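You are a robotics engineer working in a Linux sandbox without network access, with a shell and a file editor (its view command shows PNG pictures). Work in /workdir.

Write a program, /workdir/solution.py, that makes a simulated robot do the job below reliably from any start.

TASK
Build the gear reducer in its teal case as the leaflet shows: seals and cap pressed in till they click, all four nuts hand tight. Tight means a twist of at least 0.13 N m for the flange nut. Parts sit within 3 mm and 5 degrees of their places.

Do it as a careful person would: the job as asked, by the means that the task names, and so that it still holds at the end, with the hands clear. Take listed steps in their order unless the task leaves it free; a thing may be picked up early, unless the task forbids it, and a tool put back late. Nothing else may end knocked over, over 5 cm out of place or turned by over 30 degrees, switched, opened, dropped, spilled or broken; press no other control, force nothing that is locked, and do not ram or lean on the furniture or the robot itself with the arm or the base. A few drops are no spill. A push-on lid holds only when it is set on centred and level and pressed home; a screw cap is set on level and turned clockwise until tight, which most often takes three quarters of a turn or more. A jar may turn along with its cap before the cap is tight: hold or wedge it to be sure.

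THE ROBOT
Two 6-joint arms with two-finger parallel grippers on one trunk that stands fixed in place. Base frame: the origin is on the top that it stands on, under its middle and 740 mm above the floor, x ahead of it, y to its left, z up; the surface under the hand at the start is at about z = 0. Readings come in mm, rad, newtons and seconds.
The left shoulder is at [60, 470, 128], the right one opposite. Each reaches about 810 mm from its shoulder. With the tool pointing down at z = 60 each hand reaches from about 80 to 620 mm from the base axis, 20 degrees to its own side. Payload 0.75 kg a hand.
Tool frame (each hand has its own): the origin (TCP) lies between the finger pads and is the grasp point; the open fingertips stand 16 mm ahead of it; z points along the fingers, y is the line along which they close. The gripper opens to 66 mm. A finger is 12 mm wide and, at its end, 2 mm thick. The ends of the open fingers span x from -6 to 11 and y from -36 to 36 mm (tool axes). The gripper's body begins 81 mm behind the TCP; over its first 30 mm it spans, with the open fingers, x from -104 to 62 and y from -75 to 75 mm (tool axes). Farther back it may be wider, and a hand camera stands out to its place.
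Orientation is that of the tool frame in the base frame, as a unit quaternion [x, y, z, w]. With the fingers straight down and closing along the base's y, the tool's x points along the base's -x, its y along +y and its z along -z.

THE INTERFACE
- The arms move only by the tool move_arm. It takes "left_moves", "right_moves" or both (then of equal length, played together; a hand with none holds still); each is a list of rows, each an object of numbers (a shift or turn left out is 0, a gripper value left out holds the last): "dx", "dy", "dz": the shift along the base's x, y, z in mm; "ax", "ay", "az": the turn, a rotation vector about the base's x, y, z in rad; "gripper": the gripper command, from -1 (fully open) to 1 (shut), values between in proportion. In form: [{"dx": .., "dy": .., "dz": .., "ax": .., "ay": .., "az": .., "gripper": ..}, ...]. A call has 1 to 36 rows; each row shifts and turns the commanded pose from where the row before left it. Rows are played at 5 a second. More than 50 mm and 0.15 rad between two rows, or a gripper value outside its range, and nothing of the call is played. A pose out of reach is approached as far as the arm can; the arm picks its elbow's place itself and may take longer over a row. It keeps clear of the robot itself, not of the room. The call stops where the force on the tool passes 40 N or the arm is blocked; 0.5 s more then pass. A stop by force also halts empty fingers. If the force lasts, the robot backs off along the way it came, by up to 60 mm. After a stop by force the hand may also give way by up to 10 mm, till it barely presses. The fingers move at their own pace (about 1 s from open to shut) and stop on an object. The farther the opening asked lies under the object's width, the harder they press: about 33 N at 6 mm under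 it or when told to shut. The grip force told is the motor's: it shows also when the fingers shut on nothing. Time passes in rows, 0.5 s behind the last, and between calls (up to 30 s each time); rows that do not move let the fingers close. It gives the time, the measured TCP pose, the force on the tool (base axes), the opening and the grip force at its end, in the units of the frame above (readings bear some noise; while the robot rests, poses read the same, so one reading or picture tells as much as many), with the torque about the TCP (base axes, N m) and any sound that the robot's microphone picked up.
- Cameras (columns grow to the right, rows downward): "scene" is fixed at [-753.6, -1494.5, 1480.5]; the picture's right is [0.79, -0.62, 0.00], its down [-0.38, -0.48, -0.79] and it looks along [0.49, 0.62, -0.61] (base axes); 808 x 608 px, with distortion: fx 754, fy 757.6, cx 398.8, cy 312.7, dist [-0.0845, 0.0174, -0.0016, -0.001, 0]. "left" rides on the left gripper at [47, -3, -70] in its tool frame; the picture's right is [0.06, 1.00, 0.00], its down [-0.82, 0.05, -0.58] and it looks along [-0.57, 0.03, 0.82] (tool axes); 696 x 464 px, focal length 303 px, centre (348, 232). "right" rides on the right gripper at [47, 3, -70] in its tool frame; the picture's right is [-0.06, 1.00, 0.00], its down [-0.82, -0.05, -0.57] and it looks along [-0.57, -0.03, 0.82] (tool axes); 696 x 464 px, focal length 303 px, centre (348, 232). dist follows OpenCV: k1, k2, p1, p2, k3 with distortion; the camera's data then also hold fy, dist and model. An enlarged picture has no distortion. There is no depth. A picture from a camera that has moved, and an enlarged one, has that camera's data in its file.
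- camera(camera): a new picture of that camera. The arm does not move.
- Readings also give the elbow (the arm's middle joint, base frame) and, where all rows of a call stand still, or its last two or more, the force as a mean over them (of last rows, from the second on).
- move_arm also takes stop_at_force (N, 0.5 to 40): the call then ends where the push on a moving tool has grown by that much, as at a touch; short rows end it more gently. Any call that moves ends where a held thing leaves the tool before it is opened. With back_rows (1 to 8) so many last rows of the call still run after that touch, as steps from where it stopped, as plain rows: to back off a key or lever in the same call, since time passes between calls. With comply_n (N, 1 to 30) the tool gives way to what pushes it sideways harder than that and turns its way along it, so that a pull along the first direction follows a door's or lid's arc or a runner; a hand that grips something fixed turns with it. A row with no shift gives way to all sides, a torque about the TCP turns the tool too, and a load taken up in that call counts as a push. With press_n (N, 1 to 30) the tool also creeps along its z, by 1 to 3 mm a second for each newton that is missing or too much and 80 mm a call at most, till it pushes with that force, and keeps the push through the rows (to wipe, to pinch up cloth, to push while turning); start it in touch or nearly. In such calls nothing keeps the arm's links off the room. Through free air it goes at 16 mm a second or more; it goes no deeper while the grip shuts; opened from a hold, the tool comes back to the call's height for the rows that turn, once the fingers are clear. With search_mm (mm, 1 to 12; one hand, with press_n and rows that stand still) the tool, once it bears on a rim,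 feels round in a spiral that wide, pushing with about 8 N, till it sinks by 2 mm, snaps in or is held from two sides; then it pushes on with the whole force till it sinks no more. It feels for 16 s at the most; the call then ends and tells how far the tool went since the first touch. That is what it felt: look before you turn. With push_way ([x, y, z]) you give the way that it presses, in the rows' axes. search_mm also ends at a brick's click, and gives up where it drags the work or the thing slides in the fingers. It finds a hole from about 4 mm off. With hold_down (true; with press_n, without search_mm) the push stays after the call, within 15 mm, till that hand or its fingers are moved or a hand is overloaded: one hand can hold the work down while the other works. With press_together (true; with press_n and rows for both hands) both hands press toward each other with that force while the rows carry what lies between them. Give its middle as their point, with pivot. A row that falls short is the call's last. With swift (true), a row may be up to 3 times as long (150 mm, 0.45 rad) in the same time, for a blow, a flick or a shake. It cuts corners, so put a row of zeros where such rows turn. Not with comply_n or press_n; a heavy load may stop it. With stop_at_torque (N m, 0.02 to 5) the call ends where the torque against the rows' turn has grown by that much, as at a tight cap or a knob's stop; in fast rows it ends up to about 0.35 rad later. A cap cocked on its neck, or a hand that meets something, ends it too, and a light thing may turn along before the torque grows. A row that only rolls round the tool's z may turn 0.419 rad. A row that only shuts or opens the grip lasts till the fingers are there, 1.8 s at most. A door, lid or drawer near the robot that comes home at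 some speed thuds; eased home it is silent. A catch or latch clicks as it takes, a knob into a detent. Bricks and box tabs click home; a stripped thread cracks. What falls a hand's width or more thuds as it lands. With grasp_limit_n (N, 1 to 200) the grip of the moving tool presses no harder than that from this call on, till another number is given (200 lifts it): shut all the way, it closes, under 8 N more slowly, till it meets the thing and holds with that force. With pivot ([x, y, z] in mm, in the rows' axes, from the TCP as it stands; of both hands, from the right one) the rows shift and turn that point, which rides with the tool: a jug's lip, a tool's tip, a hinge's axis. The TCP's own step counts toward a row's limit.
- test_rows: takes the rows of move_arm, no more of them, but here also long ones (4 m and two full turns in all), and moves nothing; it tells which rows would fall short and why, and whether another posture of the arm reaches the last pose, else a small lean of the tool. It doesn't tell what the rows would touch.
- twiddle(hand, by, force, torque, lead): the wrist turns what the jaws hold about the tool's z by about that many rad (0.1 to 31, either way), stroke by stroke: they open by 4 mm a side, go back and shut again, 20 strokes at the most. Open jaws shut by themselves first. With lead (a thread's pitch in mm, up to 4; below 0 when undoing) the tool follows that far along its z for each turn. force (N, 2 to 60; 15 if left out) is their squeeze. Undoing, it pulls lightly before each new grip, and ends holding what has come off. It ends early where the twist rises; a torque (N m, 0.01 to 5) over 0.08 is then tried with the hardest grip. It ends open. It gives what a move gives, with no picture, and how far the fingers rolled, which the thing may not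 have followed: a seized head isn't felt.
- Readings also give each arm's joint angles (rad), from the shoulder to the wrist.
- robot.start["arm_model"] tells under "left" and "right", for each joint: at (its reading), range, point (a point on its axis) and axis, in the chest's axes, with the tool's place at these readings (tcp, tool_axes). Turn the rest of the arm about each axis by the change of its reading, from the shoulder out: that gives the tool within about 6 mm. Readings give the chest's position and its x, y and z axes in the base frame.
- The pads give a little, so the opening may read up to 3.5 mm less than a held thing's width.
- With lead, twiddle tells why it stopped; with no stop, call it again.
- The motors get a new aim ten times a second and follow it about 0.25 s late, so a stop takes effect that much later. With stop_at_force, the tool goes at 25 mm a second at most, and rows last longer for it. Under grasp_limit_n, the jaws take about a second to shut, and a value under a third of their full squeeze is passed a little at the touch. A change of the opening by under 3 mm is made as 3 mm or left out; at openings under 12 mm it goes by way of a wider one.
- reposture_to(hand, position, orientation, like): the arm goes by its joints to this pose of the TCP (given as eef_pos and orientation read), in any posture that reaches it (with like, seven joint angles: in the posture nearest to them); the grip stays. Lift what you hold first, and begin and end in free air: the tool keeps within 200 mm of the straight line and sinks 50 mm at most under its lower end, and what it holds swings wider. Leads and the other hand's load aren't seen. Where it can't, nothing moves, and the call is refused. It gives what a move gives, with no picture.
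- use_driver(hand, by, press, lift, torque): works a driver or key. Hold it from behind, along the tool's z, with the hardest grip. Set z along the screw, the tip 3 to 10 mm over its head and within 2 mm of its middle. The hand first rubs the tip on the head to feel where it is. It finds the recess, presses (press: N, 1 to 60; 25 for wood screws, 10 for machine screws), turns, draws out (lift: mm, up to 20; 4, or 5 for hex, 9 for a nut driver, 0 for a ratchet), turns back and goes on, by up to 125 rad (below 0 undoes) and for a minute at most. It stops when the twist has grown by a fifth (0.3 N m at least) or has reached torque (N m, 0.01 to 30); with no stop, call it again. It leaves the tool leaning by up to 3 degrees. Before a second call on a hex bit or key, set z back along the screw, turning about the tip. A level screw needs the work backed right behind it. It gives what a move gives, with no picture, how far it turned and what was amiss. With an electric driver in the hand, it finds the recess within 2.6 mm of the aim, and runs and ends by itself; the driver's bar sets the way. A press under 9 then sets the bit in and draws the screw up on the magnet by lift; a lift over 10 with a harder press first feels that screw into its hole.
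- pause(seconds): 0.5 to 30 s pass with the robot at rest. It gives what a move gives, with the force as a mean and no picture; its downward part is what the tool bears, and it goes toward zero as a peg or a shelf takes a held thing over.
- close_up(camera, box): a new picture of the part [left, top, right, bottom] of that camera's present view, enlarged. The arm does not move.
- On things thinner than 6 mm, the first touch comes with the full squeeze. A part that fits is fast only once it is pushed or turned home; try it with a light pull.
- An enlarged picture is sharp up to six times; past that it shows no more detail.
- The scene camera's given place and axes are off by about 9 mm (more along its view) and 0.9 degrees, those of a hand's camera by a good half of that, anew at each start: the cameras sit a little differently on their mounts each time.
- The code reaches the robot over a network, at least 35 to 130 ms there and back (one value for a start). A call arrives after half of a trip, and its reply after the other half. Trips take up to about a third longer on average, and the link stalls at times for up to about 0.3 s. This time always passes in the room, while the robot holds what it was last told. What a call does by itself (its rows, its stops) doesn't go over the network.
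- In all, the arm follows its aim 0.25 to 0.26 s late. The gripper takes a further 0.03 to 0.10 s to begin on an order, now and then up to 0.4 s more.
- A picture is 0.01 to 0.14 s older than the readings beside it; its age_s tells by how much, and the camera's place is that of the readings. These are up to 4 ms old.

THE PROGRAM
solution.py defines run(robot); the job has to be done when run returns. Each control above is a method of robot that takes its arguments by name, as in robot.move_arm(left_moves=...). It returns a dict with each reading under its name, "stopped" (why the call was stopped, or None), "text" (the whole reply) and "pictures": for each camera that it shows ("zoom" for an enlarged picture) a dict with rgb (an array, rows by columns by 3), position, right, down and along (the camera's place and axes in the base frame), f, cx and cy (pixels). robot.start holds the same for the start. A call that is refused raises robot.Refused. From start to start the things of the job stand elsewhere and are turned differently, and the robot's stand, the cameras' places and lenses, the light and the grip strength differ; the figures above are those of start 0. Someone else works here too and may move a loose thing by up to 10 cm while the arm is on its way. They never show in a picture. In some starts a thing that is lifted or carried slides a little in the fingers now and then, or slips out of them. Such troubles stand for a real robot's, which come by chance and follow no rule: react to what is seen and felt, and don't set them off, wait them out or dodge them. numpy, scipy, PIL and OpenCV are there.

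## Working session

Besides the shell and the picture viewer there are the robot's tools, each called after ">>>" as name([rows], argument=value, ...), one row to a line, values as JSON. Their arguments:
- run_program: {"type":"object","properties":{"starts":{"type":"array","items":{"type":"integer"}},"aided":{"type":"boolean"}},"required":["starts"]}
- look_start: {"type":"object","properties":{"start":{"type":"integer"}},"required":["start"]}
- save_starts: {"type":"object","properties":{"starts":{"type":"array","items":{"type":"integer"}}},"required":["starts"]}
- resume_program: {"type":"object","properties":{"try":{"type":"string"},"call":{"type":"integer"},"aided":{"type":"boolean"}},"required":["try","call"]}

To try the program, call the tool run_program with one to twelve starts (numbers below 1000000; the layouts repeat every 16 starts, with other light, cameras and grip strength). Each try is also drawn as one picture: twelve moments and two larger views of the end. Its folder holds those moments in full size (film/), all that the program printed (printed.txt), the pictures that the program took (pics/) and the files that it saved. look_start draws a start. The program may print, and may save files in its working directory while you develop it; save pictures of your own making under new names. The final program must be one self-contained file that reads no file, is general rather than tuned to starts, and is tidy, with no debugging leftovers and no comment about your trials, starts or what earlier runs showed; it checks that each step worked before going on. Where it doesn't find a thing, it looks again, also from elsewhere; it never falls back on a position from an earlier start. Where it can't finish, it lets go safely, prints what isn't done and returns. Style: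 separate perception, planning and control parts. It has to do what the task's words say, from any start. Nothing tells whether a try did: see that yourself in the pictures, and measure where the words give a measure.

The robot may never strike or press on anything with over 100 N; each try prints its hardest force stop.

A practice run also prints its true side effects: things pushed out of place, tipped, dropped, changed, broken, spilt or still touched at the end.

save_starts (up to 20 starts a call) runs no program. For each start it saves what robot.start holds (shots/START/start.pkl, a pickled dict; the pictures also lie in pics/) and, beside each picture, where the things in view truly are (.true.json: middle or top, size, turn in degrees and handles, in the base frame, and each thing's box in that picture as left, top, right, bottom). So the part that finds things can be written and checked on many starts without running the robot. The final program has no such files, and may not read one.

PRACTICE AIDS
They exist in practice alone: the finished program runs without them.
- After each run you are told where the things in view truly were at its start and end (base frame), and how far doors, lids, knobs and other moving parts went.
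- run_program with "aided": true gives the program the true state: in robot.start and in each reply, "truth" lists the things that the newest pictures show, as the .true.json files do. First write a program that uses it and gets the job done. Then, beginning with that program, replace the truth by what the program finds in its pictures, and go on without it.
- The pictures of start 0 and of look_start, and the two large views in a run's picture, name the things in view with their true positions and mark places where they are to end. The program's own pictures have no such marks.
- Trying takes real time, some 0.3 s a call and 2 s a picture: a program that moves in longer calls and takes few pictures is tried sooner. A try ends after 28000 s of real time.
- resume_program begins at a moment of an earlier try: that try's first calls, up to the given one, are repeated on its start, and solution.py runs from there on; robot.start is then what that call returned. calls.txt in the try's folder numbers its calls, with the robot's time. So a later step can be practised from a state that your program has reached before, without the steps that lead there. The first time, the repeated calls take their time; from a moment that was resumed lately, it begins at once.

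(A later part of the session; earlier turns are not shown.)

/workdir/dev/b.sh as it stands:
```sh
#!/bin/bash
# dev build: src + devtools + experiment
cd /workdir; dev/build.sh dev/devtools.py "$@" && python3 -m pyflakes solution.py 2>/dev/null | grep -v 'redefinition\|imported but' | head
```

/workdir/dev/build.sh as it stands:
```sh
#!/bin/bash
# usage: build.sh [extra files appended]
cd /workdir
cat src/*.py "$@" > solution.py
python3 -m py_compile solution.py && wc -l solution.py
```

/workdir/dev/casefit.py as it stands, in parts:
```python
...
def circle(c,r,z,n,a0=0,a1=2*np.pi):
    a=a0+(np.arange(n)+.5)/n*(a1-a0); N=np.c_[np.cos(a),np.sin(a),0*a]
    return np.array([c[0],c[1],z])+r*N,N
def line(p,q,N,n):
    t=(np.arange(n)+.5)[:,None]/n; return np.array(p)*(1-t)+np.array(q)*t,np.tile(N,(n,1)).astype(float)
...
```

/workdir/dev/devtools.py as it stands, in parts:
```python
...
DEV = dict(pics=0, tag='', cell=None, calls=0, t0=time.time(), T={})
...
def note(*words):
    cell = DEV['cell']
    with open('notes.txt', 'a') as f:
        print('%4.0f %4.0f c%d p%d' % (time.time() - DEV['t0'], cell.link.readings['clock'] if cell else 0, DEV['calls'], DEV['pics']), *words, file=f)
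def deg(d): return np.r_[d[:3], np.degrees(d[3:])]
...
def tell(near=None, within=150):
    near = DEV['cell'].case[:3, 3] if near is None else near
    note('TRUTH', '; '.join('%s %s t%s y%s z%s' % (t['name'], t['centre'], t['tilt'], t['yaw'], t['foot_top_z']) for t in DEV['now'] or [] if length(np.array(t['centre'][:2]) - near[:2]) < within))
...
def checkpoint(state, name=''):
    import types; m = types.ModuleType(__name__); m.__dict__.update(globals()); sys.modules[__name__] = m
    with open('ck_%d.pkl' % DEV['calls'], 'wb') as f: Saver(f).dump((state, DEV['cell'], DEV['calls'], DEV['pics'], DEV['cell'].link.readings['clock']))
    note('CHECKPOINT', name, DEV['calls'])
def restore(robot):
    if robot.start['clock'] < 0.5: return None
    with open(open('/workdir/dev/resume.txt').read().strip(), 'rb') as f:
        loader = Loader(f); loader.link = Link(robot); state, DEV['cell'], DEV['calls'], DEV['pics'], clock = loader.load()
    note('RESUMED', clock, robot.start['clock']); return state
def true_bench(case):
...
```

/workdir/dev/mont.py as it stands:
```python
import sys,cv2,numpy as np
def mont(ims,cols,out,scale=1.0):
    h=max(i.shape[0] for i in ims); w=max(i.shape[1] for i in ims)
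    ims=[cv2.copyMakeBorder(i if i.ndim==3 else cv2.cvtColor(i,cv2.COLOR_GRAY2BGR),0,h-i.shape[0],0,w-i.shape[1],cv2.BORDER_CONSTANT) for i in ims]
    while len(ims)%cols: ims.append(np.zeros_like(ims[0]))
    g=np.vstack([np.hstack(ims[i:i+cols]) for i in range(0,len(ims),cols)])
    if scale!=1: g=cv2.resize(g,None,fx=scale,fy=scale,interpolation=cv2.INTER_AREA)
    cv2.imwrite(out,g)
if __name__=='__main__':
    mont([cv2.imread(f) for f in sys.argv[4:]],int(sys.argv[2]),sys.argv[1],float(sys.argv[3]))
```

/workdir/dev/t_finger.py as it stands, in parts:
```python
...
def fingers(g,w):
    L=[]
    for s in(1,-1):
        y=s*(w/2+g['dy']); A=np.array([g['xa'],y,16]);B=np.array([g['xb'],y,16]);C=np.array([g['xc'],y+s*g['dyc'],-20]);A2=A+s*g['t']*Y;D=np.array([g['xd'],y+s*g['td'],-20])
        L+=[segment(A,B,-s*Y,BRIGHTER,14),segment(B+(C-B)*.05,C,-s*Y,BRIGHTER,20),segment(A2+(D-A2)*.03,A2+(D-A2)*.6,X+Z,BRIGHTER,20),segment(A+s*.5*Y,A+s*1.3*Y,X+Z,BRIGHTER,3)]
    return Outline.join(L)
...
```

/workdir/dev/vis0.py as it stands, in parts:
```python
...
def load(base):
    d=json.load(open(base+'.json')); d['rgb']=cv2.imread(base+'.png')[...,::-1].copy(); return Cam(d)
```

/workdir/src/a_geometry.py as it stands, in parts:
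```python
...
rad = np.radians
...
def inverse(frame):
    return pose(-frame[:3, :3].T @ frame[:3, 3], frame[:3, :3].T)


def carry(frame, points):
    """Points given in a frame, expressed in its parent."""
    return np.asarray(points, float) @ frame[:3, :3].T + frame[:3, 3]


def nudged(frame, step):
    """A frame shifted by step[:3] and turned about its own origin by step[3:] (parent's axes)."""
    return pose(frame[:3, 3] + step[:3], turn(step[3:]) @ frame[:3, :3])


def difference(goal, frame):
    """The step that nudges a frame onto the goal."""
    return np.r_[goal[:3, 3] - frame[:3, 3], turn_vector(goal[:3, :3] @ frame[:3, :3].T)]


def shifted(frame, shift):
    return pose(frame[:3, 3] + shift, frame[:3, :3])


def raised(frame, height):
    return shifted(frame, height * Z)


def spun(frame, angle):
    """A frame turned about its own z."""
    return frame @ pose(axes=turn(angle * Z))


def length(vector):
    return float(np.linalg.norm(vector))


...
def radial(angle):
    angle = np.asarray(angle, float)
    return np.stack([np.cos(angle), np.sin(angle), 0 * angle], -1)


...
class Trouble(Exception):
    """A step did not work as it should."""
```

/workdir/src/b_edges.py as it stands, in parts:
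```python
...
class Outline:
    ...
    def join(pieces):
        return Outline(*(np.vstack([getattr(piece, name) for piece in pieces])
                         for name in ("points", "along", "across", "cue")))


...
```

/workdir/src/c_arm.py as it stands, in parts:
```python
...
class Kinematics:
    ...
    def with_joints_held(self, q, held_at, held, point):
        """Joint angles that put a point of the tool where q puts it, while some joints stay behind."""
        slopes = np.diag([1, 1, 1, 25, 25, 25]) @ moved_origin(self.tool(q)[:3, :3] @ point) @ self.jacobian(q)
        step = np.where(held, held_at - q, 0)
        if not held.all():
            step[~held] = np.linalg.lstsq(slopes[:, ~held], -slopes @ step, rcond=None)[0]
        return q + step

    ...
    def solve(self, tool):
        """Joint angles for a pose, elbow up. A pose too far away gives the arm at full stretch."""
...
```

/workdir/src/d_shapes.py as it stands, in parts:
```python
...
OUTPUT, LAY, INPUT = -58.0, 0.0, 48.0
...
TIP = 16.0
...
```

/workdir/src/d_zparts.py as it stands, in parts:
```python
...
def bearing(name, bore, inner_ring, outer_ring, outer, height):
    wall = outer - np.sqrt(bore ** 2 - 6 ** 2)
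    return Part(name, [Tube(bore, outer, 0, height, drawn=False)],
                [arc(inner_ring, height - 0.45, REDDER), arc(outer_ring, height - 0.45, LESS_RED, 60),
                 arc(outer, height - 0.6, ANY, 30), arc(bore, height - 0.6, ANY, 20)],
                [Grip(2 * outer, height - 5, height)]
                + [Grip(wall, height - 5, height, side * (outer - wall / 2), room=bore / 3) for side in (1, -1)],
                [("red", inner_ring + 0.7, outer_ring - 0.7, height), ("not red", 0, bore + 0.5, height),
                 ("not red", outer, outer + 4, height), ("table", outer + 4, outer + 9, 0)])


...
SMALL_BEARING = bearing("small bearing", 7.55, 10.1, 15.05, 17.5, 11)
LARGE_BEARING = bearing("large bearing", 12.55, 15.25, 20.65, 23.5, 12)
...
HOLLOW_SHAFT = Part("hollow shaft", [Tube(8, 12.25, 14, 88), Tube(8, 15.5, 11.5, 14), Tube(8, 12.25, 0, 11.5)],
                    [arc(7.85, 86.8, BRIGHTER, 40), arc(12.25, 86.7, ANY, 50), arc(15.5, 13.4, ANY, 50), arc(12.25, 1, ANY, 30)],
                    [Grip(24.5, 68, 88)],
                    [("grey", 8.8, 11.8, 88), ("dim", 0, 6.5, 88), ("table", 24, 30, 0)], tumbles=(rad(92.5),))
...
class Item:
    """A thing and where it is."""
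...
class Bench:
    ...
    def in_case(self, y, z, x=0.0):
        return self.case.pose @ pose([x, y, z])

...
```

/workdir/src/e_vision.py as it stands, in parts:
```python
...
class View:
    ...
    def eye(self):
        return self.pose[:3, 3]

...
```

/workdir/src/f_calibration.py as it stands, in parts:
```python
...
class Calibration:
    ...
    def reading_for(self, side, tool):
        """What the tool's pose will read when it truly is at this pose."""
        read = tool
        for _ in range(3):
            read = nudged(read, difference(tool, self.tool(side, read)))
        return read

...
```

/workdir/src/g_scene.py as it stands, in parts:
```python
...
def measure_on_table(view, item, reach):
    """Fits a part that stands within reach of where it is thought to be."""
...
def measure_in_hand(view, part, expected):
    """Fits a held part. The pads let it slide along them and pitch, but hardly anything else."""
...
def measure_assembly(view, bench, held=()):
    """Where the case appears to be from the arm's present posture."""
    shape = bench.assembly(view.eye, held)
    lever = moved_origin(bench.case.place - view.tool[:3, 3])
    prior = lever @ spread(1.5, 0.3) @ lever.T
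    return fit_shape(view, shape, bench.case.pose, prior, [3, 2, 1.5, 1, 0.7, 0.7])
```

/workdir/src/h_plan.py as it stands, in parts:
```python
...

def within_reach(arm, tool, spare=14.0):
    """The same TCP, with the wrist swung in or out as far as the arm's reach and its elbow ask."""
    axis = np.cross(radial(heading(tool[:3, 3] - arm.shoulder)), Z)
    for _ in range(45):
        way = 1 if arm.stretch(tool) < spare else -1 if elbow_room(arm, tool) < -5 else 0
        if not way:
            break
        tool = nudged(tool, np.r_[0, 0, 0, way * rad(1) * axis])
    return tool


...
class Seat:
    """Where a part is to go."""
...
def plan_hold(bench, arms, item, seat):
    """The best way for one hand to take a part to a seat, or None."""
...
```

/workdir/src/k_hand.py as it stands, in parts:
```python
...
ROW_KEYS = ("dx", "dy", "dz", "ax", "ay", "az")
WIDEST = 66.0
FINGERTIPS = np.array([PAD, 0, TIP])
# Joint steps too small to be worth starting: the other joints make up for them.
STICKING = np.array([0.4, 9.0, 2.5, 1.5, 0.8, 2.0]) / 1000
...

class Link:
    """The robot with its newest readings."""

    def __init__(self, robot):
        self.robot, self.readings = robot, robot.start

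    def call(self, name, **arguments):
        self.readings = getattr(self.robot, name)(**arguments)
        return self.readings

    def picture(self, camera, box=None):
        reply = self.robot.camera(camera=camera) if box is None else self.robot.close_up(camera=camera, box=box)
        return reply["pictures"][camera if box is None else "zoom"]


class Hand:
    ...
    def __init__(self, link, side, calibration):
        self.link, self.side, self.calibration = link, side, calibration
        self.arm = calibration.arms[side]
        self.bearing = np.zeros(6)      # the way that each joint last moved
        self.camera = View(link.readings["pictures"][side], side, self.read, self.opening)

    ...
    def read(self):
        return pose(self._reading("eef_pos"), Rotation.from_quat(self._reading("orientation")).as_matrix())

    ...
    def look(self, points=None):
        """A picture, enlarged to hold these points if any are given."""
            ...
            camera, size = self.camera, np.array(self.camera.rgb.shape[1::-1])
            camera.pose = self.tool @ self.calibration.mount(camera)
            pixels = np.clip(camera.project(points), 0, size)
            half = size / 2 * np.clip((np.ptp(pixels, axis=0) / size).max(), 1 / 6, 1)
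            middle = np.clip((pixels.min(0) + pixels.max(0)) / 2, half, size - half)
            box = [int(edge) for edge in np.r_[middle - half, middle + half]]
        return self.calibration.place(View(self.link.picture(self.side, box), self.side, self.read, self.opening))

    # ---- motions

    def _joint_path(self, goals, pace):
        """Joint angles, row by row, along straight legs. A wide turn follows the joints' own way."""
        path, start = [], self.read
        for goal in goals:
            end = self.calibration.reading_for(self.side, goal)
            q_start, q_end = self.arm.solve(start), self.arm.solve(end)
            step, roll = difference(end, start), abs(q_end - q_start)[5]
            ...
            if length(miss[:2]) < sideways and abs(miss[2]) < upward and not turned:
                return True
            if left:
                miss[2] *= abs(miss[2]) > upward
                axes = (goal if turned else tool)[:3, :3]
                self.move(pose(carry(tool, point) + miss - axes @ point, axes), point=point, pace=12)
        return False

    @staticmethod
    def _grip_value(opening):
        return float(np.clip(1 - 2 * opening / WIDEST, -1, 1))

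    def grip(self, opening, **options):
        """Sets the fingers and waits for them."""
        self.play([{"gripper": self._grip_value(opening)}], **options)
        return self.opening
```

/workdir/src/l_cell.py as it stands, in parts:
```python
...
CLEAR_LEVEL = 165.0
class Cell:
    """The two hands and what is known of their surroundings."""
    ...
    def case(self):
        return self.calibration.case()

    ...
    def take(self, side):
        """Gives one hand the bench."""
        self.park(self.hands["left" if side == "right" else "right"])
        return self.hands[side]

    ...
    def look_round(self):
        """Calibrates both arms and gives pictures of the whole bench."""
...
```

```bash
cd /workdir; cat > dev/an_id4.py <<'E'
exec(open('/workdir/dev/lib.py').read())
im=np.full((900,1500,3),255,np.uint8)
for r,f in enumerate(sorted(glob.glob(f'/workdir/runs/{sys.argv[1]}_*/id.pkl'))):
    P,L=pickle.load(open(f,'rb'))
    S=np.array([l[1] for l in L])*1000; Q=np.array([l[3]+l[2] for l in L])*1000; C=np.cumsum(S,0); M=np.array([l[0] for l in L])
    for c,j in enumerate((0,2,3,4,5)):
        a=(S[:,j]!=0)&(np.arange(len(S))>30); e=(Q-C)[a,j]; e-=e.mean(); sg=np.sign(S[a,j]); x=C[a,j]
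        A=np.c_[np.ones(a.sum()),sg,S[a,j],x]; b=np.linalg.lstsq(A,e,rcond=None)[0]; res=e-A@b
        per=np.arange(2,40,.02); pw=np.array([abs((res*np.exp(2j*np.pi*x/p)).mean()) for p in per])
        print(j,b,'res sd %.2f'%res.std(),'best period %.2f amp %.2f'%(per[pw.argmax()],2*pw.max()))
        for s_,e_,m in zip(S[a,j],e,M[a]): cv2.circle(im,(int(150+300*c+s_*14),int(225+450*r-e_*18)),3,[(255,0,0),(0,160,0),(0,0,255)][m],-1)
        cv2.line(im,(300*c,225+450*r),(300*c+290,225+450*r),0)
cv2.imwrite('/workdir/pics/a.png',im)
E
rm -f pics/a.png; python3 dev/an_id4.py 017
```

```text
0 [ 0.1   1.34 -0.06 -0.02] res sd 1.73 best period 2.36 amp 0.71
2 [-0.07  3.43 -0.4   0.03] res sd 4.78 best period 34.40 amp 2.30
3 [-0.18  1.   -0.01 -0.06] res sd 2.01 best period 2.70 amp 0.86
4 [ 0.08  0.54  0.08 -0.01] res sd 3.62 best period 10.22 amp 1.45
5 [-0.31  0.37  0.02  0.04] res sd 2.46 best period 22.74 amp 0.98
0 [ 0.02  0.72 -0.06 -0.05] res sd 1.62 best period 4.54 amp 0.78
2 [-0.71  0.74  0.22 -0.07] res sd 3.85 best period 2.06 amp 1.44
3 [-0.06  0.28  0.16 -0.  ] res sd 1.79 best period 2.86 amp 0.82
4 [ 0.05  1.9  -0.13  0.01] res sd 3.48 best period 3.36 amp 1.62
5 [-0.07  1.03 -0.02 -0.04] res sd 2.31 best period 13.86 amp 0.95
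```

View /workdir/pics/a.png

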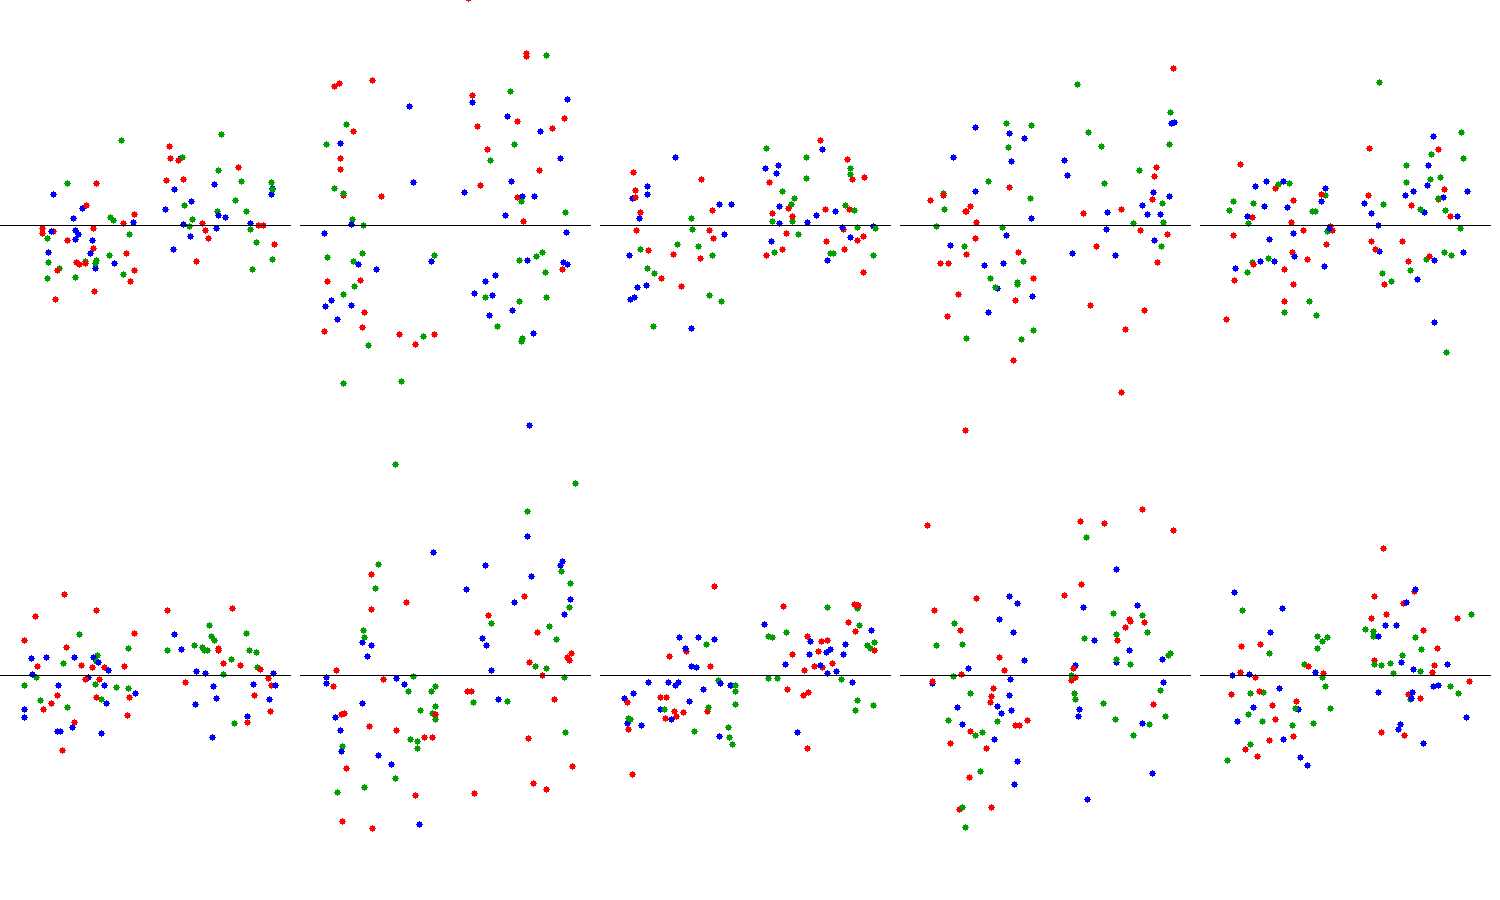

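```bash
cd /workdir
python3 - <<'E'
import re
s=open('src/k_hand.py').read()
a=s.index('# Joint steps too small'); b=s.index('class Link')
s=s[:a]+'''# How widely each joint's resting place scatters from move to move.
SCATTER = np.array([1.7, 1.5, 4.0, 1.9, 3.5, 2.4]) / 1000
# Joint steps too small to be worth starting: the other joints make up for them.
STICKING = np.array([0.4, 13.0, 1.0, 1.0, 0.8, 1.5]) / 1000


def joint_play(arm, q):
    """Half the play that friction leaves between each joint and its command."""
    span = length((arm.tool(q)[:3, 3] - arm.shoulder)[:2])
    return np.array([2.6, 2 + 0.03 * span, 6.5, 3.2, 2.5, 2.4]) / 1000


'''+s[b:]
a=s.index('        self.bearing = np.zeros(6)      #'); b=s.index('        self.camera = View')
s=s[:a]+'''        self.lose_course()
'''+s[b:]
a=s.index('    # ---- motions'); b=s.index('    @staticmethod\n    def _grip_value')
s=s[:a]+'''    # ---- where the joints rest, their scatter apart

    def lose_course(self):
        self.course, self.doubt = self.arm.solve(self.read), np.full(6, 0.02 ** 2)
        self.bearing = np.zeros(6)      # the way that each joint last moved

    def correct_course(self):
        """A Kalman step with the readings of a hand that touches nothing."""
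        surprise = self.arm.solve(self.read) - self.course
        doubt = np.maximum(self.doubt, surprise ** 2 - 4 * SCATTER ** 2)
        gain = doubt / (doubt + SCATTER ** 2)
        self.course, self.doubt = self.course + gain * surprise, doubt * (1 - gain)

    @property
    def aim(self):
        """Where the tool would rest if it touched nothing."""
        return self.calibration.tool(self.side, self.arm.tool(self.course))

    # ---- motions

    def _joint_path(self, goals, pace):
        """Joint angles, row by row, along straight legs. A wide turn follows the joints' own way."""
        path, start = [], self.arm.tool(self.course)
        for goal in goals:
            end = self.calibration.reading_for(self.side, goal)
            q_start, q_end = self.arm.solve(start), self.arm.solve(end)
            step, roll = difference(end, start), abs(q_end - q_start)[5]
            count = int(np.ceil(max(length(step[:3]) / pace, max(length(step[3:]), roll) / 0.135, 1e-6)))
            for share in np.arange(1, count + 1) / count:
                tool = nudged(start, share * step)
                if max(length(step[3:]), roll) > 0.6:
                    tool[:3, :3] = self.arm.tool(q_start + share * (q_end - q_start))[:3, :3]
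                path.append(self.arm.solve(within_reach(self.arm, tool, 5)))
            start = end
        return path

    def _rows(self, path, point):
        """Rows that lead the joints along a path, taking up their play where they turn back."""
        now, bearing, moving = self.course, self.bearing, np.zeros(6, bool)
        rows, command = [], self.arm.tool(now + bearing * joint_play(self.arm, now))
        for q in path:
            going = np.ones(6, bool)
            for joint in (1, 2, 3, 0, 4, 5):
                step = q[joint] - now[joint]
                going[joint] = abs(step) > STICKING[joint] or moving[joint] and step * bearing[joint] > 0
                if not going[joint]:
                    q = self.arm.with_joints_held(q, now, ~going, point)
            bearing = np.where(going, np.sign(q - now), bearing)
            now, moving, last = q, moving | going, command
            command = self.arm.tool(now + bearing * joint_play(self.arm, now))
            step = difference(command, last)
            count = int(np.ceil(max(length(step[:3]) / 49.5, length(step[3:]) / 0.148, 1e-6)))
            rows += [dict(zip(ROW_KEYS, map(float, step / count))) for _ in range(count)]
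        self.doubt = self.doubt + (0.025 * length(now - self.course)) ** 2 + (0.25 * SCATTER) ** 2
        self.doubt += (0.15 * (bearing - self.bearing) * joint_play(self.arm, now)) ** 2
        self.course, self.bearing = now, bearing
        return rows

    def play(self, rows, **options):
        """Plays rows. Gives why they were stopped, or None."""
        for first in range(0, len(rows), 36):
            stopped = self.link.call("move_arm", **{f"{self.side}_moves": rows[first:first + 36]}, **options)["stopped"]
            if stopped:
                self.lose_course()
                return stopped
        return None

    def move(self, *goals, point=FINGERTIPS, pace=45.0, opening=None, touch=False, **options):
        """Moves through the goals. 'point' rides on the tool and is kept on its course most exactly."""
        rows = self._rows(self._joint_path(goals, pace), point) + [{"dz": 0.0}] * 2
        if opening is not None:
            rows[0]["gripper"] = self._grip_value(opening)
        stopped = self.play(rows, **options)
        if not (stopped or touch):
            self.correct_course()
        return stopped

    def travel(self, goal, level, **options):
        """Goes up to a level, across and down to the goal."""
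        ends = [within_reach(self.arm, raised(end, level - end[2, 3])) for end in (self.aim, goal) if end[2, 3] < level - 5]
        if self.move(*ends, goal, **options):
            raise Trouble(f"the {self.side} arm was stopped on its way")

    def settle(self, goal, point=FINGERTIPS, sideways=1.0, upward=1.5, tries=3):
        """Moves in free air until a point that rides on the tool is where the goal puts it."""
        for _ in range(tries):
            miss = carry(goal, point) - carry(self.tool, point)
            if length(miss[:2]) < sideways and abs(miss[2]) < upward:
                return
            self.move(goal, point=point, pace=12)

'''+s[b:]
open('src/k_hand.py','w').write(s)
E
cat dev/t_plan.py; python3 - <<'E'
import json,glob
for s in range(16):
    T={}
    for f in glob.glob(f'/workdir/shots/{s}/pics/*.true.json'):
        for t in json.load(open(f)) if isinstance(json.load(open(f)),list) else json.load(open(f))['things']:
            T[(t['name'],tuple(t['centre']))]=t
    print(s,' '.join('%s(%d,%d)'%(''.join(w[:2] for w in n.split()),c[0],c[1])+('T%d'%t['tilt'] if t['tilt']>2 else '') for (n,c),t in sorted(T.items())))
E
```

```text
exec(open('/workdir/dev/lib.py').read())
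NAMES={'small ball bearing':SMALL_BEARING,'large ball bearing':LARGE_BEARING,'small oil seal':SMALL_SEAL,'large oil seal':LARGE_SEAL,'blind cap':CAP,'spacer sleeve':SLEEVE,'hollow output shaft':HOLLOW_SHAFT,'input pinion shaft':PINION,'layshaft gear':LAYSHAFT,'bronze output wheel':WHEEL,'green gasket':GASKET,'gear case cover':COVER,'flange nut':NUT}
def layout(s):
    T={}
    for f in glob.glob(f'/workdir/shots/{s}/pics/*.true.json'):
        d=json.load(open(f)); d=d if isinstance(d,list) else d.get('things',d)
        for t in d: T[(t['name'],tuple(t['centre']))]=t
    L=[]
    for (n,c),t in T.items():
        p=NAMES[n]; F=pose([c[0],c[1]+12*(p in(GASKET,COVER)),10*(p is GASKET)],turn(Z*rad(t['yaw']+(90 if p in(GASKET,COVER) else -90))))
        L.append(Item(p,F))
    g=[i for i in L if i.part is GASKET][0]
    case=pose([g.place[0]+110,g.place[1]-368,0])
    fx=[Item(MAST,pose([-10,0,0])),Item(PEDESTAL,pose([60,470,0])),Item(PEDESTAL,pose([60,-470,0])),Item(RACK,case@pose([92,-268,0])),Item(TRAY,raised(g.pose,-10)),Item(LEAFLET,case@pose([148,-10,0],turn(LEAFLET_LEAN*Y)))]
    return Bench(case,L,fx)
if __name__=='__main__':
    arms=load_cal('010_start0').arms
    B=layout(int(sys.argv[1])); print(B.case.place)
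    def go(part,seat):
        r=[]
        for it in [i for i in B.loose if i.part is part]:
            t=time.time(); h=plan_hold(B,arms,it,seat); r.append((h.merit if h else -99,it))
            print(f'{part.name:14}',it.place[:2],'->',(h.side,h.grip.aside,round(np.degrees(h.lean)),round(np.degrees(h.taken+heading(it.pose[:3,0]))),round(np.degrees(h.set_down)),round(h.merit,1)) if h else None,'%.1fs'%(time.time()-t))
        if r:
            it=max(r,key=lambda x:x[0])[1]; B.loose.remove(it); it.pose=seat.pose; B.fitted.append(it); return it
    go(LARGE_BEARING,Seat(B.in_case(OUTPUT,15),9,2.5)); go(SMALL_BEARING,Seat(B.in_case(LAY,15),9,3.5)); go(SMALL_BEARING,Seat(B.in_case(INPUT,15),9,3.5))
    go(HOLLOW_SHAFT,Seat(B.in_case(OUTPUT,15.5),12)); go(WHEEL,Seat(B.in_case(OUTPUT,29.5),75,keyed=True,hosts=(B.fitted[-1],))); go(SLEEVE,Seat(B.in_case(OUTPUT,55.5),49,hosts=(B.fitted[-2],)))
    go(LAYSHAFT,Seat(B.in_case(LAY,15.5),30)); go(PINION,Seat(B.in_case(INPUT,15.5),30)); go(GASKET,Seat(B.in_case(0,RIM),37,4,True)); c=go(COVER,Seat(B.in_case(0,RIM+2),52,0,True,tuple(B.fitted[-3:])))
    go(LARGE_BEARING,Seat(B.in_case(OUTPUT,73.2),31,13,hosts=(c,))); go(SMALL_BEARING,Seat(B.in_case(LAY,73.2),20,14,hosts=(c,))); go(SMALL_BEARING,Seat(B.in_case(INPUT,73.2),47,14,hosts=(c,)))
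0 blca(387,-166) brouwh(259,91) gecaco(475,251) grga(305,344) hooush(386,-248) inpish(422,-361) lababe(55,-235) lababe(297,-250) laoise(331,-339) lage(606,-290) smbabe(129,-61) smbabe(320,-500) smbabe(335,-432) smbabe(477,-429) smoise(233,-8) spsl(314,197)
1 blca(393,-191) brouwh(181,151) flnu(107,3) gecaco(475,251) grga(305,344) inpish(577,-307) lababe(189,-414) lababe(297,-187) laoise(417,-311) lage(415,-478) smbabe(77,-124) smbabe(91,-186) smbabe(218,-321) smbabe(231,17) smoise(299,-252) spsl(231,-53)
2 blca(261,-374) brouwh(164,93) gecaco(425,251) grga(255,344) hooush(354,-198) inpish(277,-434) lababe(181,-402) lababe(399,-486) laoise(388,-365) lage(552,-464) smbabe(137,-189) smbabe(226,-287) smbabe(257,-216) smbabe(318,-273) smoise(63,-225) spsl(471,48)
3 blca(507,-468) brouwh(173,72) gecaco(475,251) grga(305,344) hooush(313,-121) inpish(250,-347) lababe(47,-289) lababe(221,-136) laoise(409,-448) lage(564,-378)T50 smbabe(115,-114) smbabe(328,-431) smbabe(341,-357) smbabe(517,2) smoise(287,-207) spsl(406,-180)
4 blca(284,-204) brouwh(308,139) gecaco(475,251) grga(305,344) hooush(518,91) inpish(291,-352) lababe(111,-259) lababe(261,-448) laoise(337,-281) lage(544,-324) smbabe(149,0) smbabe(229,-134) smbabe(243,-62) smbabe(410,-272) smoise(213,-300) spsl(511,34)
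5 blca(95,-125) brouwh(91,248) flnu(474,8) gecaco(425,301) grga(255,394) hooush(178,-179) inpish(498,-226) lababe(75,-295) lababe(128,-32) lage(565,-369) smbabe(185,124) smbabe(342,-331) smbabe(373,-261) smbabe(385,-431) smoise(300,-238) spsl(250,167)
6 blca(323,-336) brouwh(133,160) flnu(236,60) gecaco(462,338) grga(255,344) inpish(581,-266)T98 lababe(220,-240) lababe(376,-420) laoise(318,-221) lage(540,-376) smbabe(85,-23) smbabe(191,-172) smbabe(230,-432) smbabe(254,-308) smoise(161,-96) spsl(225,-90)
7 blca(274,-349) brouwh(306,166) gecaco(475,251) grga(305,344) hooush(280,-55) inpish(342,-349) lababe(232,-156) lababe(339,-259) laoise(559,-457) lage(434,-327) smbabe(65,-294) smbabe(82,-151) smbabe(285,-423) smbabe(406,-204) smoise(259,-279) spsl(519,58)
8 blca(264,-110) brouwh(258,148) gecaco(475,251) grga(305,344) hooush(407,-468) inpish(456,-282) lababe(324,-404) lababe(540,-412) laoise(327,-217) lage(638,-332) smbabe(92,-326) smbabe(98,-147) smbabe(165,-11) smbabe(513,-149) smoise(264,24) spsl(227,-48)
9 blca(334,-174) brouwh(221,192) gecaco(425,301) grga(255,394) hooush(188,-171) inpish(83,-139) lababe(149,-312) lababe(368,-389) laoise(214,-407) lage(574,-376) smbabe(232,-29) smbabe(242,-261) smbabe(261,-149) smbabe(586,-246) smoise(100,-57) spsl(228,101)
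10 blca(323,-149) brouwh(127,208) gecaco(425,301) grga(255,394) hooush(555,-256) inpish(218,-83) lababe(376,-295) lababe(470,-78) laoise(89,-292) lage(506,-370) smbabe(81,-101) smbabe(174,53) smbabe(302,-362) smbabe(470,136) smoise(173,-161) spsl(274,250)
11 blca(155,-185) brouwh(270,166) gecaco(475,251) grga(305,344) hooush(637,-304) inpish(420,-249) lababe(215,-393) lababe(346,-329) laoise(167,-296) lage(437,-439) smbabe(93,-255) smbabe(251,49) smbabe(271,-133) smbabe(314,-217) smoise(123,-114) spsl(107,10)
12 blca(425,-362) brouwh(317,172) gecaco(475,251) grga(305,344) hooush(515,-158) inpish(635,-330) lababe(161,-320) lababe(411,-208) laoise(345,-411) lage(500,-368) smbabe(228,-110) smbabe(231,-461) smbabe(352,-295) smbabe(417,-485) smoise(272,-370) spsl(131,46)
13 blca(319,-302) brouwh(117,108) gecaco(425,251) grga(255,344) hooush(459,80) inpish(183,-404) lababe(188,-251) lababe(433,-464) laoise(577,-324) lage(328,-421) smbabe(92,-56) smbabe(181,-78) smbabe(245,-77) smbabe(469,-103) smoise(392,-257) spsl(231,141)
14 blca(354,-422) brouwh(203,144) gecaco(425,251) grga(255,344) hooush(65,-224) inpish(271,-208) lababe(151,-148) lababe(356,-237) laoise(63,-331) lage(582,-330) smbabe(159,-217) smbabe(183,-428) smbabe(239,-128) smbabe(276,-286) smoise(345,-343) spsl(80,23)
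15 blca(111,-27) brouwh(232,208) gecaco(421,305) grga(252,395) hooush(356,-378) inpish(182,-196) lababe(62,-137) lababe(188,-284) laoise(552,-281) lage(608,-396) smbabe(183,-83) smbabe(258,-408) smbabe(267,-201) smbabe(363,-268) smoise(330,-201) spsl(197,20)
```

```bash
cd /workdir; python3 - <<'E'
s=open('src/h_plan.py').read()
s=s.replace('''def within_reach(arm, tool, spare=14.0):
    """The same TCP, with the wrist swung in or out as far as the arm's reach and its elbow ask."""''','''def within_reach(arm, tool, spare=14.0, point=(0, 0, 0)):
    """A tool swung about one of its points as far as the arm's reach and its elbow ask."""''')
s=s.replace('''        tool = nudged(tool, np.r_[0, 0, 0, way * rad(1) * axis])
''','''        swung = nudged(tool, np.r_[0, 0, 0, way * rad(0.5) * axis])
        tool = shifted(swung, carry(tool, point) - carry(swung, point))
''').replace('for _ in range(45):','for _ in range(90):')
open('src/h_plan.py','w').write(s)
s=open('src/k_hand.py').read()
s=s.replace('def _joint_path(self, goals, pace):','def _joint_path(self, goals, pace, point):').replace('within_reach(self.arm, tool, 5)','within_reach(self.arm, tool, 5, point)').replace('self._joint_path(goals, pace), point','self._joint_path(goals, pace, point), point')
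open('src/k_hand.py','w').write(s)
s=open('src/d_zparts.py').read()
s=s.replace('height - 5, height','height - 6, height')
open('src/d_zparts.py','w').write(s)
E
cat > src/m_skills.py <<'E'

# ======================================================================================
# CONTROL: handling parts
# ======================================================================================

# Where a part is tried, one after the other, when it does not enter its seat.
PECKS = np.vstack([np.zeros((3, 3)), (0.5 + 0.1 * np.arange(15))[:, None] * radial(2.4 * np.arange(15))])


class Slipped(Trouble):
    """A part is no longer between the fingers."""


def around(points, margin):
    return np.vstack([points + margin * way for way in (X, -X, Y, -Y)])


class Carrier:
    """A hand that deals with one part."""

    def __init__(self, cell, bench, item, hold):
        self.bench, self.item, self.hold, self.grip = bench, item, hold, hold.grip
        self.hand = cell.take(hold.side)
        self.in_hand = inverse(hold.grasp)
        self.target, self.offset = None, np.eye(4)

    @property
    def pose(self):
        return self.hand.tool @ self.in_hand

    @property
    def level(self):
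        """The height at which the tool carries the part over everything."""
        return CLEAR_LEVEL - TIP + self.in_hand[2, 3]

    def sight(self, reach):
        """Measures the part where it stands."""
        view = self.hand.look(around(self.item.hull, reach + 4))
        fit = measure_on_table(view, self.item, reach)
        note("sight", self.item.part.name, round(fit.share, 2), deg(difference(fit.pose, self.item.pose)))
        if fit.share < 0.35:
            raise Trouble(f"the {self.item.part.name} is not where it was")
        self.item.pose = fit.pose

    def pick(self):
        hand, item, grip = self.hand, self.item, self.grip
        over = item.part.height - grip.low
        hand.travel(within_reach(hand.arm, raised(item.pose @ self.hold.grasp, over + 35)), CLEAR_LEVEL, opening=WIDEST)
        self.sight(9)
        hand.move(raised(item.pose @ self.hold.grasp, over + 14), pace=25)
        self.sight(2)
        goal = item.pose @ self.hold.grasp
        hand.move(raised(goal, over + 5), pace=10, opening=grip.width + 2 * grip.room)
        hand.settle(raised(goal, over + 5), sideways=1.5, upward=2.5)
        hand.move(goal, pace=8)
        hand.settle(goal, sideways=1.5, upward=1.0)
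        note("at grasp", deg(difference(hand.tool, goal)))
        hand.grip(0, grasp_limit_n=grip.force)
        note("gripped", hand.opening, grip.width, deg(difference(hand.tool, goal)))
        self.in_hand = inverse(hand.tool) @ item.pose
        self.in_hand[1, 3] = inverse(self.hold.grasp)[1, 3]
        self.check_grip()
        hand.move(raised(hand.aim, 30), pace=12)

    def check_grip(self):
        if not -5 < self.hand.opening - self.grip.width < 3:
            raise Slipped(f"the {self.item.part.name} is not between the fingers")

    def measure(self):
        """Measures the part in the fingers."""
        self.check_grip()
        view = self.hand.look(around(carry(self.pose, self.item.part.hull), 7))
        fit = measure_in_hand(view, self.item.part, self.pose)
        before = self.in_hand
        if fit.share > 0.3:
            self.in_hand = inverse(view.tool) @ fit.pose
        note("in hand", round(fit.share, 2), fit.matched, deg(difference(self.in_hand, before)), "from plan", deg(difference(self.in_hand, inverse(self.hold.grasp))))

    def measure_case(self):
        fit = measure_assembly(self.hand.look(), self.bench, [Item(self.item.part, self.pose)])
        self.offset = fit.pose @ inverse(self.bench.case.pose)
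        note("case seen", round(fit.share, 2), fit.matched, deg(difference(self.offset @ self.target, self.target)))

    def goal(self, height, aside=np.zeros(3)):
        return shifted(self.offset @ self.target, height * Z + aside) @ inverse(self.in_hand)

    def go(self, height, aside=np.zeros(3), **options):
        """Moves the part to a height above its seat."""
        stopped = self.hand.move(self.goal(height, aside), point=self.in_hand[:3, 3], **options)
        note("   go %.1f" % height, aside[:2], deg(self.miss()), self.hand.force)
        return stopped

    def miss(self):
        """The part's pose seen from its seat."""
        return difference(self.pose, self.offset @ self.target)

    @property
    def height(self):
        return self.miss()[2]

    def bring(self, seat):
        """Carries the part to just above the place where it enters its seat."""
        hand = self.hand
        self.target = spun(seat.pose, self.hold.set_down - self.hold.taken)
        self.measure()
        hand.travel(within_reach(hand.arm, self.goal(seat.entry + 60)), self.level, pace=40)
        self.measure()
        self.measure_case()
        self.go(seat.entry + 16, pace=12)
        self.measure()
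        self.measure_case()
        self.go(seat.entry + 9, pace=8)

    def enter(self, entry):
        """Lowers the part lightly, at one place after the other, until it sinks past a rim."""
        for attempt, aside in enumerate(PECKS):
            self.go(entry + 4, aside, pace=6)
            if attempt % 2:
                self.measure()
            self.go(entry - 3.5, aside, pace=2.5, touch=True)
            if self.height < entry - 1.8:
                note("ENTERED", attempt)
                return
        raise Trouble(f"the {self.item.part.name} does not enter its place")

    def lower(self, height):
        """Follows the part down, as its seat guides it."""
        self.go(height, pace=4, touch=True)
        return self.height

    def let_go(self):
        hand = self.hand
        hand.grip(hand.opening + 7)
        hand.move(raised(hand.aim, 35), pace=12)
E
cat > dev/exp1.py <<'E'

def best_item(cell, bench, part, seat):
    plans=[(plan_hold(bench, cell.calibration.arms, i, seat), i) for i in bench.loose if i.part is part]
    hold,item=max(plans,key=lambda p:p[0].merit if p[0] else -99)
    note('PLAN',part.name,item.place,hold.side,hold.grip.aside,np.degrees([hold.lean,hold.taken,hold.set_down]),hold.merit)
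    return item,hold
def simple(cell,bench,part,seat):
    DEV['tag']=part.name
    item,hold=best_item(cell,bench,part,seat)
    c=Carrier(cell,bench,item,hold); c.pick(); c.bring(seat); h=c.hand
    c.enter(seat.entry); c.lower(seat.release); c.measure(); note('miss',deg(c.miss()))
    c.let_go(); h.look(); tell()
    bench.loose.remove(item); item.pose=c.target; bench.fitted.append(item)
    return c
def run(robot):
    state=restore(robot)
    if state is None:
        cell=Cell(robot); DEV['tag']='round'; cell.look_round(); bench=true_bench(cell.case)
        pickle.dump((cell.calibration.state,cell.calibration.covariance,cell.calibration.rough_case),open('cal.pkl','wb'))
        checkpoint((cell,bench))
    else: cell,bench=state
    for part,y in ((LARGE_BEARING,OUTPUT),(SMALL_BEARING,LAY),(SMALL_BEARING,INPUT)):
        simple(cell,bench,part,Seat(bench.in_case(y,17),6.9,3))
    checkpoint((cell,bench))
    simple(cell,bench,HOLLOW_SHAFT,Seat(bench.in_case(OUTPUT,17.5),11.5,0))
    checkpoint((cell,bench))
E
dev/b.sh dev/exp1.py
```

```text
1670 solution.py
```

>>> run_program(starts=[0,2,9,11], aided=true)

```text
start 0: the program ran to its end; ended at 185 s after 156 calls; force stops 0; side effects: none; picture: runs/018_start0/film.png
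truly, at the start (base frame, mm): small ball bearing middle [320.0, -500.0, 6.0], turned 29.0 degrees; small ball bearing middle [129.0, -61.0, 6.0], turned 150.0 degrees; large ball bearing middle [55.0, -235.0, 6.0], turned 141.0 degrees; small ball bearing middle [335.0, -432.0, 6.0], turned 107.0 degrees; small ball bearing middle [477.0, -429.0, 6.0], turned -178.0 degrees; large ball bearing middle [297.0, -250.0, 6.0], turned 170.0 degrees; hollow output shaft middle [386.0, -248.0, 44.0], turned -135.0 degrees; input pinion shaft middle [422.0, -361.0, 52.0], turned 72.0 degrees; layshaft gear middle [606.0, -290.0, 34.0], turned -9.0 degrees; bronze output wheel middle [259.0, 91.0, 13.0], turned 167.0 degrees; spacer sleeve middle [314.0, 197.0, 8.0], turned -45.0 degrees; green gasket middle [305.0, 344.0, 11.0], turned -90.0 degrees; gear case cover middle [475.0, 251.0, 12.0], turned -90.0 degrees; small oil seal middle [233.0, -8.0, 4.0], turned 39.0 degrees; blind cap middle [387.0, -166.0, 4.0], turned -168.0 degrees; large oil seal middle [331.0, -339.0, 4.0], turned -169.0 degrees
truly, at the end (base frame, mm): small ball bearing middle [320.0, -500.0, 6.0], turned 29.0 degrees; small ball bearing middle [410.0, -12.0, 23.0], turned 71.0 degrees; large ball bearing middle [55.0, -235.0, 6.0], turned 141.0 degrees; small ball bearing middle [410.0, 36.0, 23.0], turned 128.0 degrees; small ball bearing middle [477.0, -429.0, 6.0], turned -178.0 degrees; large ball bearing middle [410.0, -70.0, 23.0], turned 111.0 degrees; hollow output shaft middle [410.0, -70.0, 62.0], turned -121.0 degrees; input pinion shaft middle [422.0, -361.0, 52.0], turned 72.0 degrees; layshaft gear middle [606.0, -290.0, 34.0], turned -9.0 degrees; bronze output wheel middle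 [259.0, 91.0, 13.0], turned 167.0 degrees; spacer sleeve middle [314.0, 197.0, 8.0], turned -45.0 degrees; green gasket middle [305.0, 344.0, 11.0], turned -90.0 degrees; gear case cover middle [475.0, 251.0, 12.0], turned -90.0 degrees; small oil seal middle [233.0, -8.0, 4.0], turned 39.0 degrees; blind cap middle [387.0, -166.0, 4.0], turned -168.0 degrees; large oil seal middle [331.0, -339.0, 4.0], turned -169.0 degrees

start 2: the program ran to its end; ended at 196 s after 159 calls; force stops 0; side effects: none; picture: runs/018_start2/film.png
truly, at the start (base frame, mm): small ball bearing middle [137.0, -189.0, 6.0], turned 155.0 degrees; small ball bearing middle [226.0, -287.0, 6.0], turned -13.0 degrees; large ball bearing middle [181.0, -402.0, 6.0], turned 165.0 degrees; small ball bearing middle [257.0, -216.0, 6.0], turned 110.0 degrees; small ball bearing middle [318.0, -273.0, 6.0], turned -172.0 degrees; large ball bearing middle [399.0, -486.0, 6.0], turned 179.0 degrees; hollow output shaft middle [354.0, -198.0, 44.0], turned -2.0 degrees; input pinion shaft middle [277.0, -434.0, 52.0], turned -87.0 degrees; layshaft gear middle [552.0, -464.0, 34.0], turned -164.0 degrees; bronze output wheel middle [164.0, 93.0, 13.0], turned 161.0 degrees; spacer sleeve middle [471.0, 48.0, 8.0], turned 33.0 degrees; green gasket middle [255.0, 344.0, 11.0], turned -90.0 degrees; gear case cover middle [425.0, 251.0, 12.0], turned -90.0 degrees; small oil seal middle [63.0, -225.0, 4.0], turned -101.0 degrees; blind cap middle [261.0, -374.0, 4.0], turned 61.0 degrees; large oil seal middle [388.0, -365.0, 4.0], turned 33.0 degrees
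truly, at the end (base frame, mm): small ball bearing middle [360.0, -12.0, 26.0], turned 81.0 degrees; small ball bearing middle [226.0, -287.0, 6.0], turned -13.0 degrees; large ball bearing middle [181.0, -402.0, 6.0], turned 165.0 degrees; small ball bearing middle [360.0, 36.0, 23.0], turned 93.0 degrees; small ball bearing middle [318.0, -273.0, 6.0], turned -172.0 degrees; large ball bearing middle [360.0, -70.0, 23.0], turned 173.0 degrees; hollow output shaft middle [360.0, -70.0, 62.0], turned 10.0 degrees; input pinion shaft middle [277.0, -434.0, 52.0], turned -87.0 degrees; layshaft gear middle [552.0, -464.0, 34.0], turned -164.0 degrees; bronze output wheel middle [164.0, 93.0, 13.0], turned 161.0 degrees; spacer sleeve middle [471.0, 48.0, 8.0], turned 33.0 degrees; green gasket middle [255.0, 344.0, 11.0], turned -90.0 degrees; gear case cover middle [425.0, 251.0, 12.0], turned -90.0 degrees; small oil seal middle [63.0, -225.0, 4.0], turned -101.0 degrees; blind cap middle [261.0, -374.0, 4.0], turned 61.0 degrees; large oil seal middle [388.0, -365.0, 4.0], turned 33.0 degrees

start 9: the program crashed; ended at 183 s after 141 calls; force stops 1, the hardest at 40 N; side effects: none; picture: runs/018_start9/film.png
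truly, at the start (base frame, mm): small ball bearing middle [261.0, -149.0, 6.0], turned -80.0 degrees; small ball bearing middle [242.0, -261.0, 6.0], turned -97.0 degrees; large ball bearing middle [368.0, -389.0, 6.0], turned -123.0 degrees; small ball bearing middle [232.0, -29.0, 6.0], turned -4.0 degrees; small ball bearing middle [586.0, -246.0, 6.0], turned 68.0 degrees; large ball bearing middle [149.0, -312.0, 6.0], turned -144.0 degrees; hollow output shaft middle [188.0, -171.0, 44.0], turned 94.0 degrees; input pinion shaft middle [83.0, -139.0, 52.0], turned 153.0 degrees; layshaft gear middle [574.0, -376.0, 34.0], turned 11.0 degrees; bronze output wheel middle [221.0, 192.0, 13.0], turned -102.0 degrees; spacer sleeve middle [228.0, 101.0, 8.0], turned -2.0 degrees; green gasket middle [255.0, 394.0, 11.0], turned -90.0 degrees; gear case cover middle [425.0, 301.0, 12.0], turned -90.0 degrees; small oil seal middle [100.0, -57.0, 4.0], turned 158.0 degrees; blind cap middle [334.0, -174.0, 4.0], turned -160.0 degrees; large oil seal middle [214.0, -407.0, 4.0], turned 90.0 degrees
truly, at the end (base frame, mm): small ball bearing middle [360.0, 86.0, 23.0], turned -102.0 degrees; large ball bearing middle [368.0, -389.0, 6.0], turned -123.0 degrees; small ball bearing middle [360.0, 38.0, 23.0], turned 20.0 degrees; small ball bearing middle [586.0, -246.0, 6.0], turned 68.0 degrees; large ball bearing middle [360.0, -20.0, 23.0], turned 143.0 degrees; hollow output shaft middle [188.0, -171.0, 44.0], turned 94.0 degrees; input pinion shaft middle [83.0, -139.0, 52.0], turned 153.0 degrees; layshaft gear middle [574.0, -376.0, 34.0], turned 11.0 degrees; bronze output wheel middle [221.0, 192.0, 13.0], turned -102.0 degrees; spacer sleeve middle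 [228.0, 101.0, 8.0], turned -2.0 degrees; green gasket middle [255.0, 394.0, 11.0], turned -90.0 degrees; gear case cover middle [425.0, 301.0, 12.0], turned -90.0 degrees; small oil seal middle [100.0, -57.0, 4.0], turned 158.0 degrees; blind cap middle [334.0, -174.0, 4.0], turned -160.0 degrees; large oil seal middle [214.0, -407.0, 4.0], turned 90.0 degrees; flange nut middle [198.0, 22.0, 6.0], turned 51.0 degrees
Traceback (most recent call last):
  File "solution.py", line 1667, in run
    simple(cell,bench,part,Seat(bench.in_case(y,17),6.9,3))
    ~~~~~~^^^^^^^^^^^^^^^^^^^^^^^^^^^^^^^^^^^^^^^^^^^^^^^^^
  File "solution.py", line 1655, in simple
    c.enter(seat.entry); c.lower(seat.release); c.measure(); note('miss',deg(c.miss()))
                                                ~~~~~~~~~^^
  File "solution.py", line 1509, in measure
    self.check_grip()
    ~~~~~~~~~~~~~~~^^
  File "solution.py", line 1505, in check_grip
    raise Slipped(f"the {self.item.part.name} is not between the fingers")
<run_path>.Slipped: the small bearing is not between the fingers

start 11: the program ran to its end; ended at 198 s after 158 calls; force stops 0; side effects: none; picture: runs/018_start11/film.png
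truly, at the start (base frame, mm): small ball bearing middle [251.0, 49.0, 6.0], turned -124.0 degrees; small ball bearing middle [314.0, -217.0, 6.0], turned -145.0 degrees; large ball bearing middle [346.0, -329.0, 6.0], turned 149.0 degrees; small ball bearing middle [271.0, -133.0, 6.0], turned 121.0 degrees; small ball bearing middle [93.0, -255.0, 6.0], turned -54.0 degrees; large ball bearing middle [215.0, -393.0, 6.0], turned -60.0 degrees; hollow output shaft middle [637.0, -304.0, 44.0], turned -59.0 degrees; input pinion shaft middle [420.0, -249.0, 52.0], turned -61.0 degrees; layshaft gear middle [437.0, -439.0, 34.0], turned 15.0 degrees; bronze output wheel middle [270.0, 166.0, 13.0], turned -89.0 degrees; spacer sleeve middle [107.0, 10.0, 8.0], turned 160.0 degrees; green gasket middle [305.0, 344.0, 11.0], turned -90.0 degrees; gear case cover middle [475.0, 251.0, 12.0], turned -90.0 degrees; small oil seal middle [123.0, -114.0, 4.0], turned 109.0 degrees; blind cap middle [155.0, -185.0, 4.0], turned -114.0 degrees; large oil seal middle [167.0, -296.0, 4.0], turned -67.0 degrees
truly, at the end (base frame, mm): small ball bearing middle [409.0, 37.0, 27.0], turned -91.0 degrees; small ball bearing middle [410.0, -12.0, 23.0], turned 170.0 degrees; large ball bearing middle [346.0, -329.0, 6.0], turned 149.0 degrees; small ball bearing middle [271.0, -133.0, 6.0], turned 121.0 degrees; small ball bearing middle [93.0, -255.0, 6.0], turned -54.0 degrees; large ball bearing middle [410.0, -70.0, 23.0], turned -99.0 degrees; hollow output shaft middle [410.0, -70.0, 62.0], turned -30.0 degrees; input pinion shaft middle [420.0, -249.0, 52.0], turned -61.0 degrees; layshaft gear middle [437.0, -439.0, 34.0], turned 15.0 degrees; bronze output wheel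 middle [270.0, 166.0, 13.0], turned -89.0 degrees; spacer sleeve middle [107.0, 10.0, 8.0], turned 160.0 degrees; green gasket middle [305.0, 344.0, 11.0], turned -90.0 degrees; gear case cover middle [475.0, 251.0, 12.0], turned -90.0 degrees; small oil seal middle [123.0, -114.0, 4.0], turned 109.0 degrees; blind cap middle [155.0, -185.0, 4.0], turned -114.0 degrees; large oil seal middle [167.0, -296.0, 4.0], turned -67.0 degrees
```

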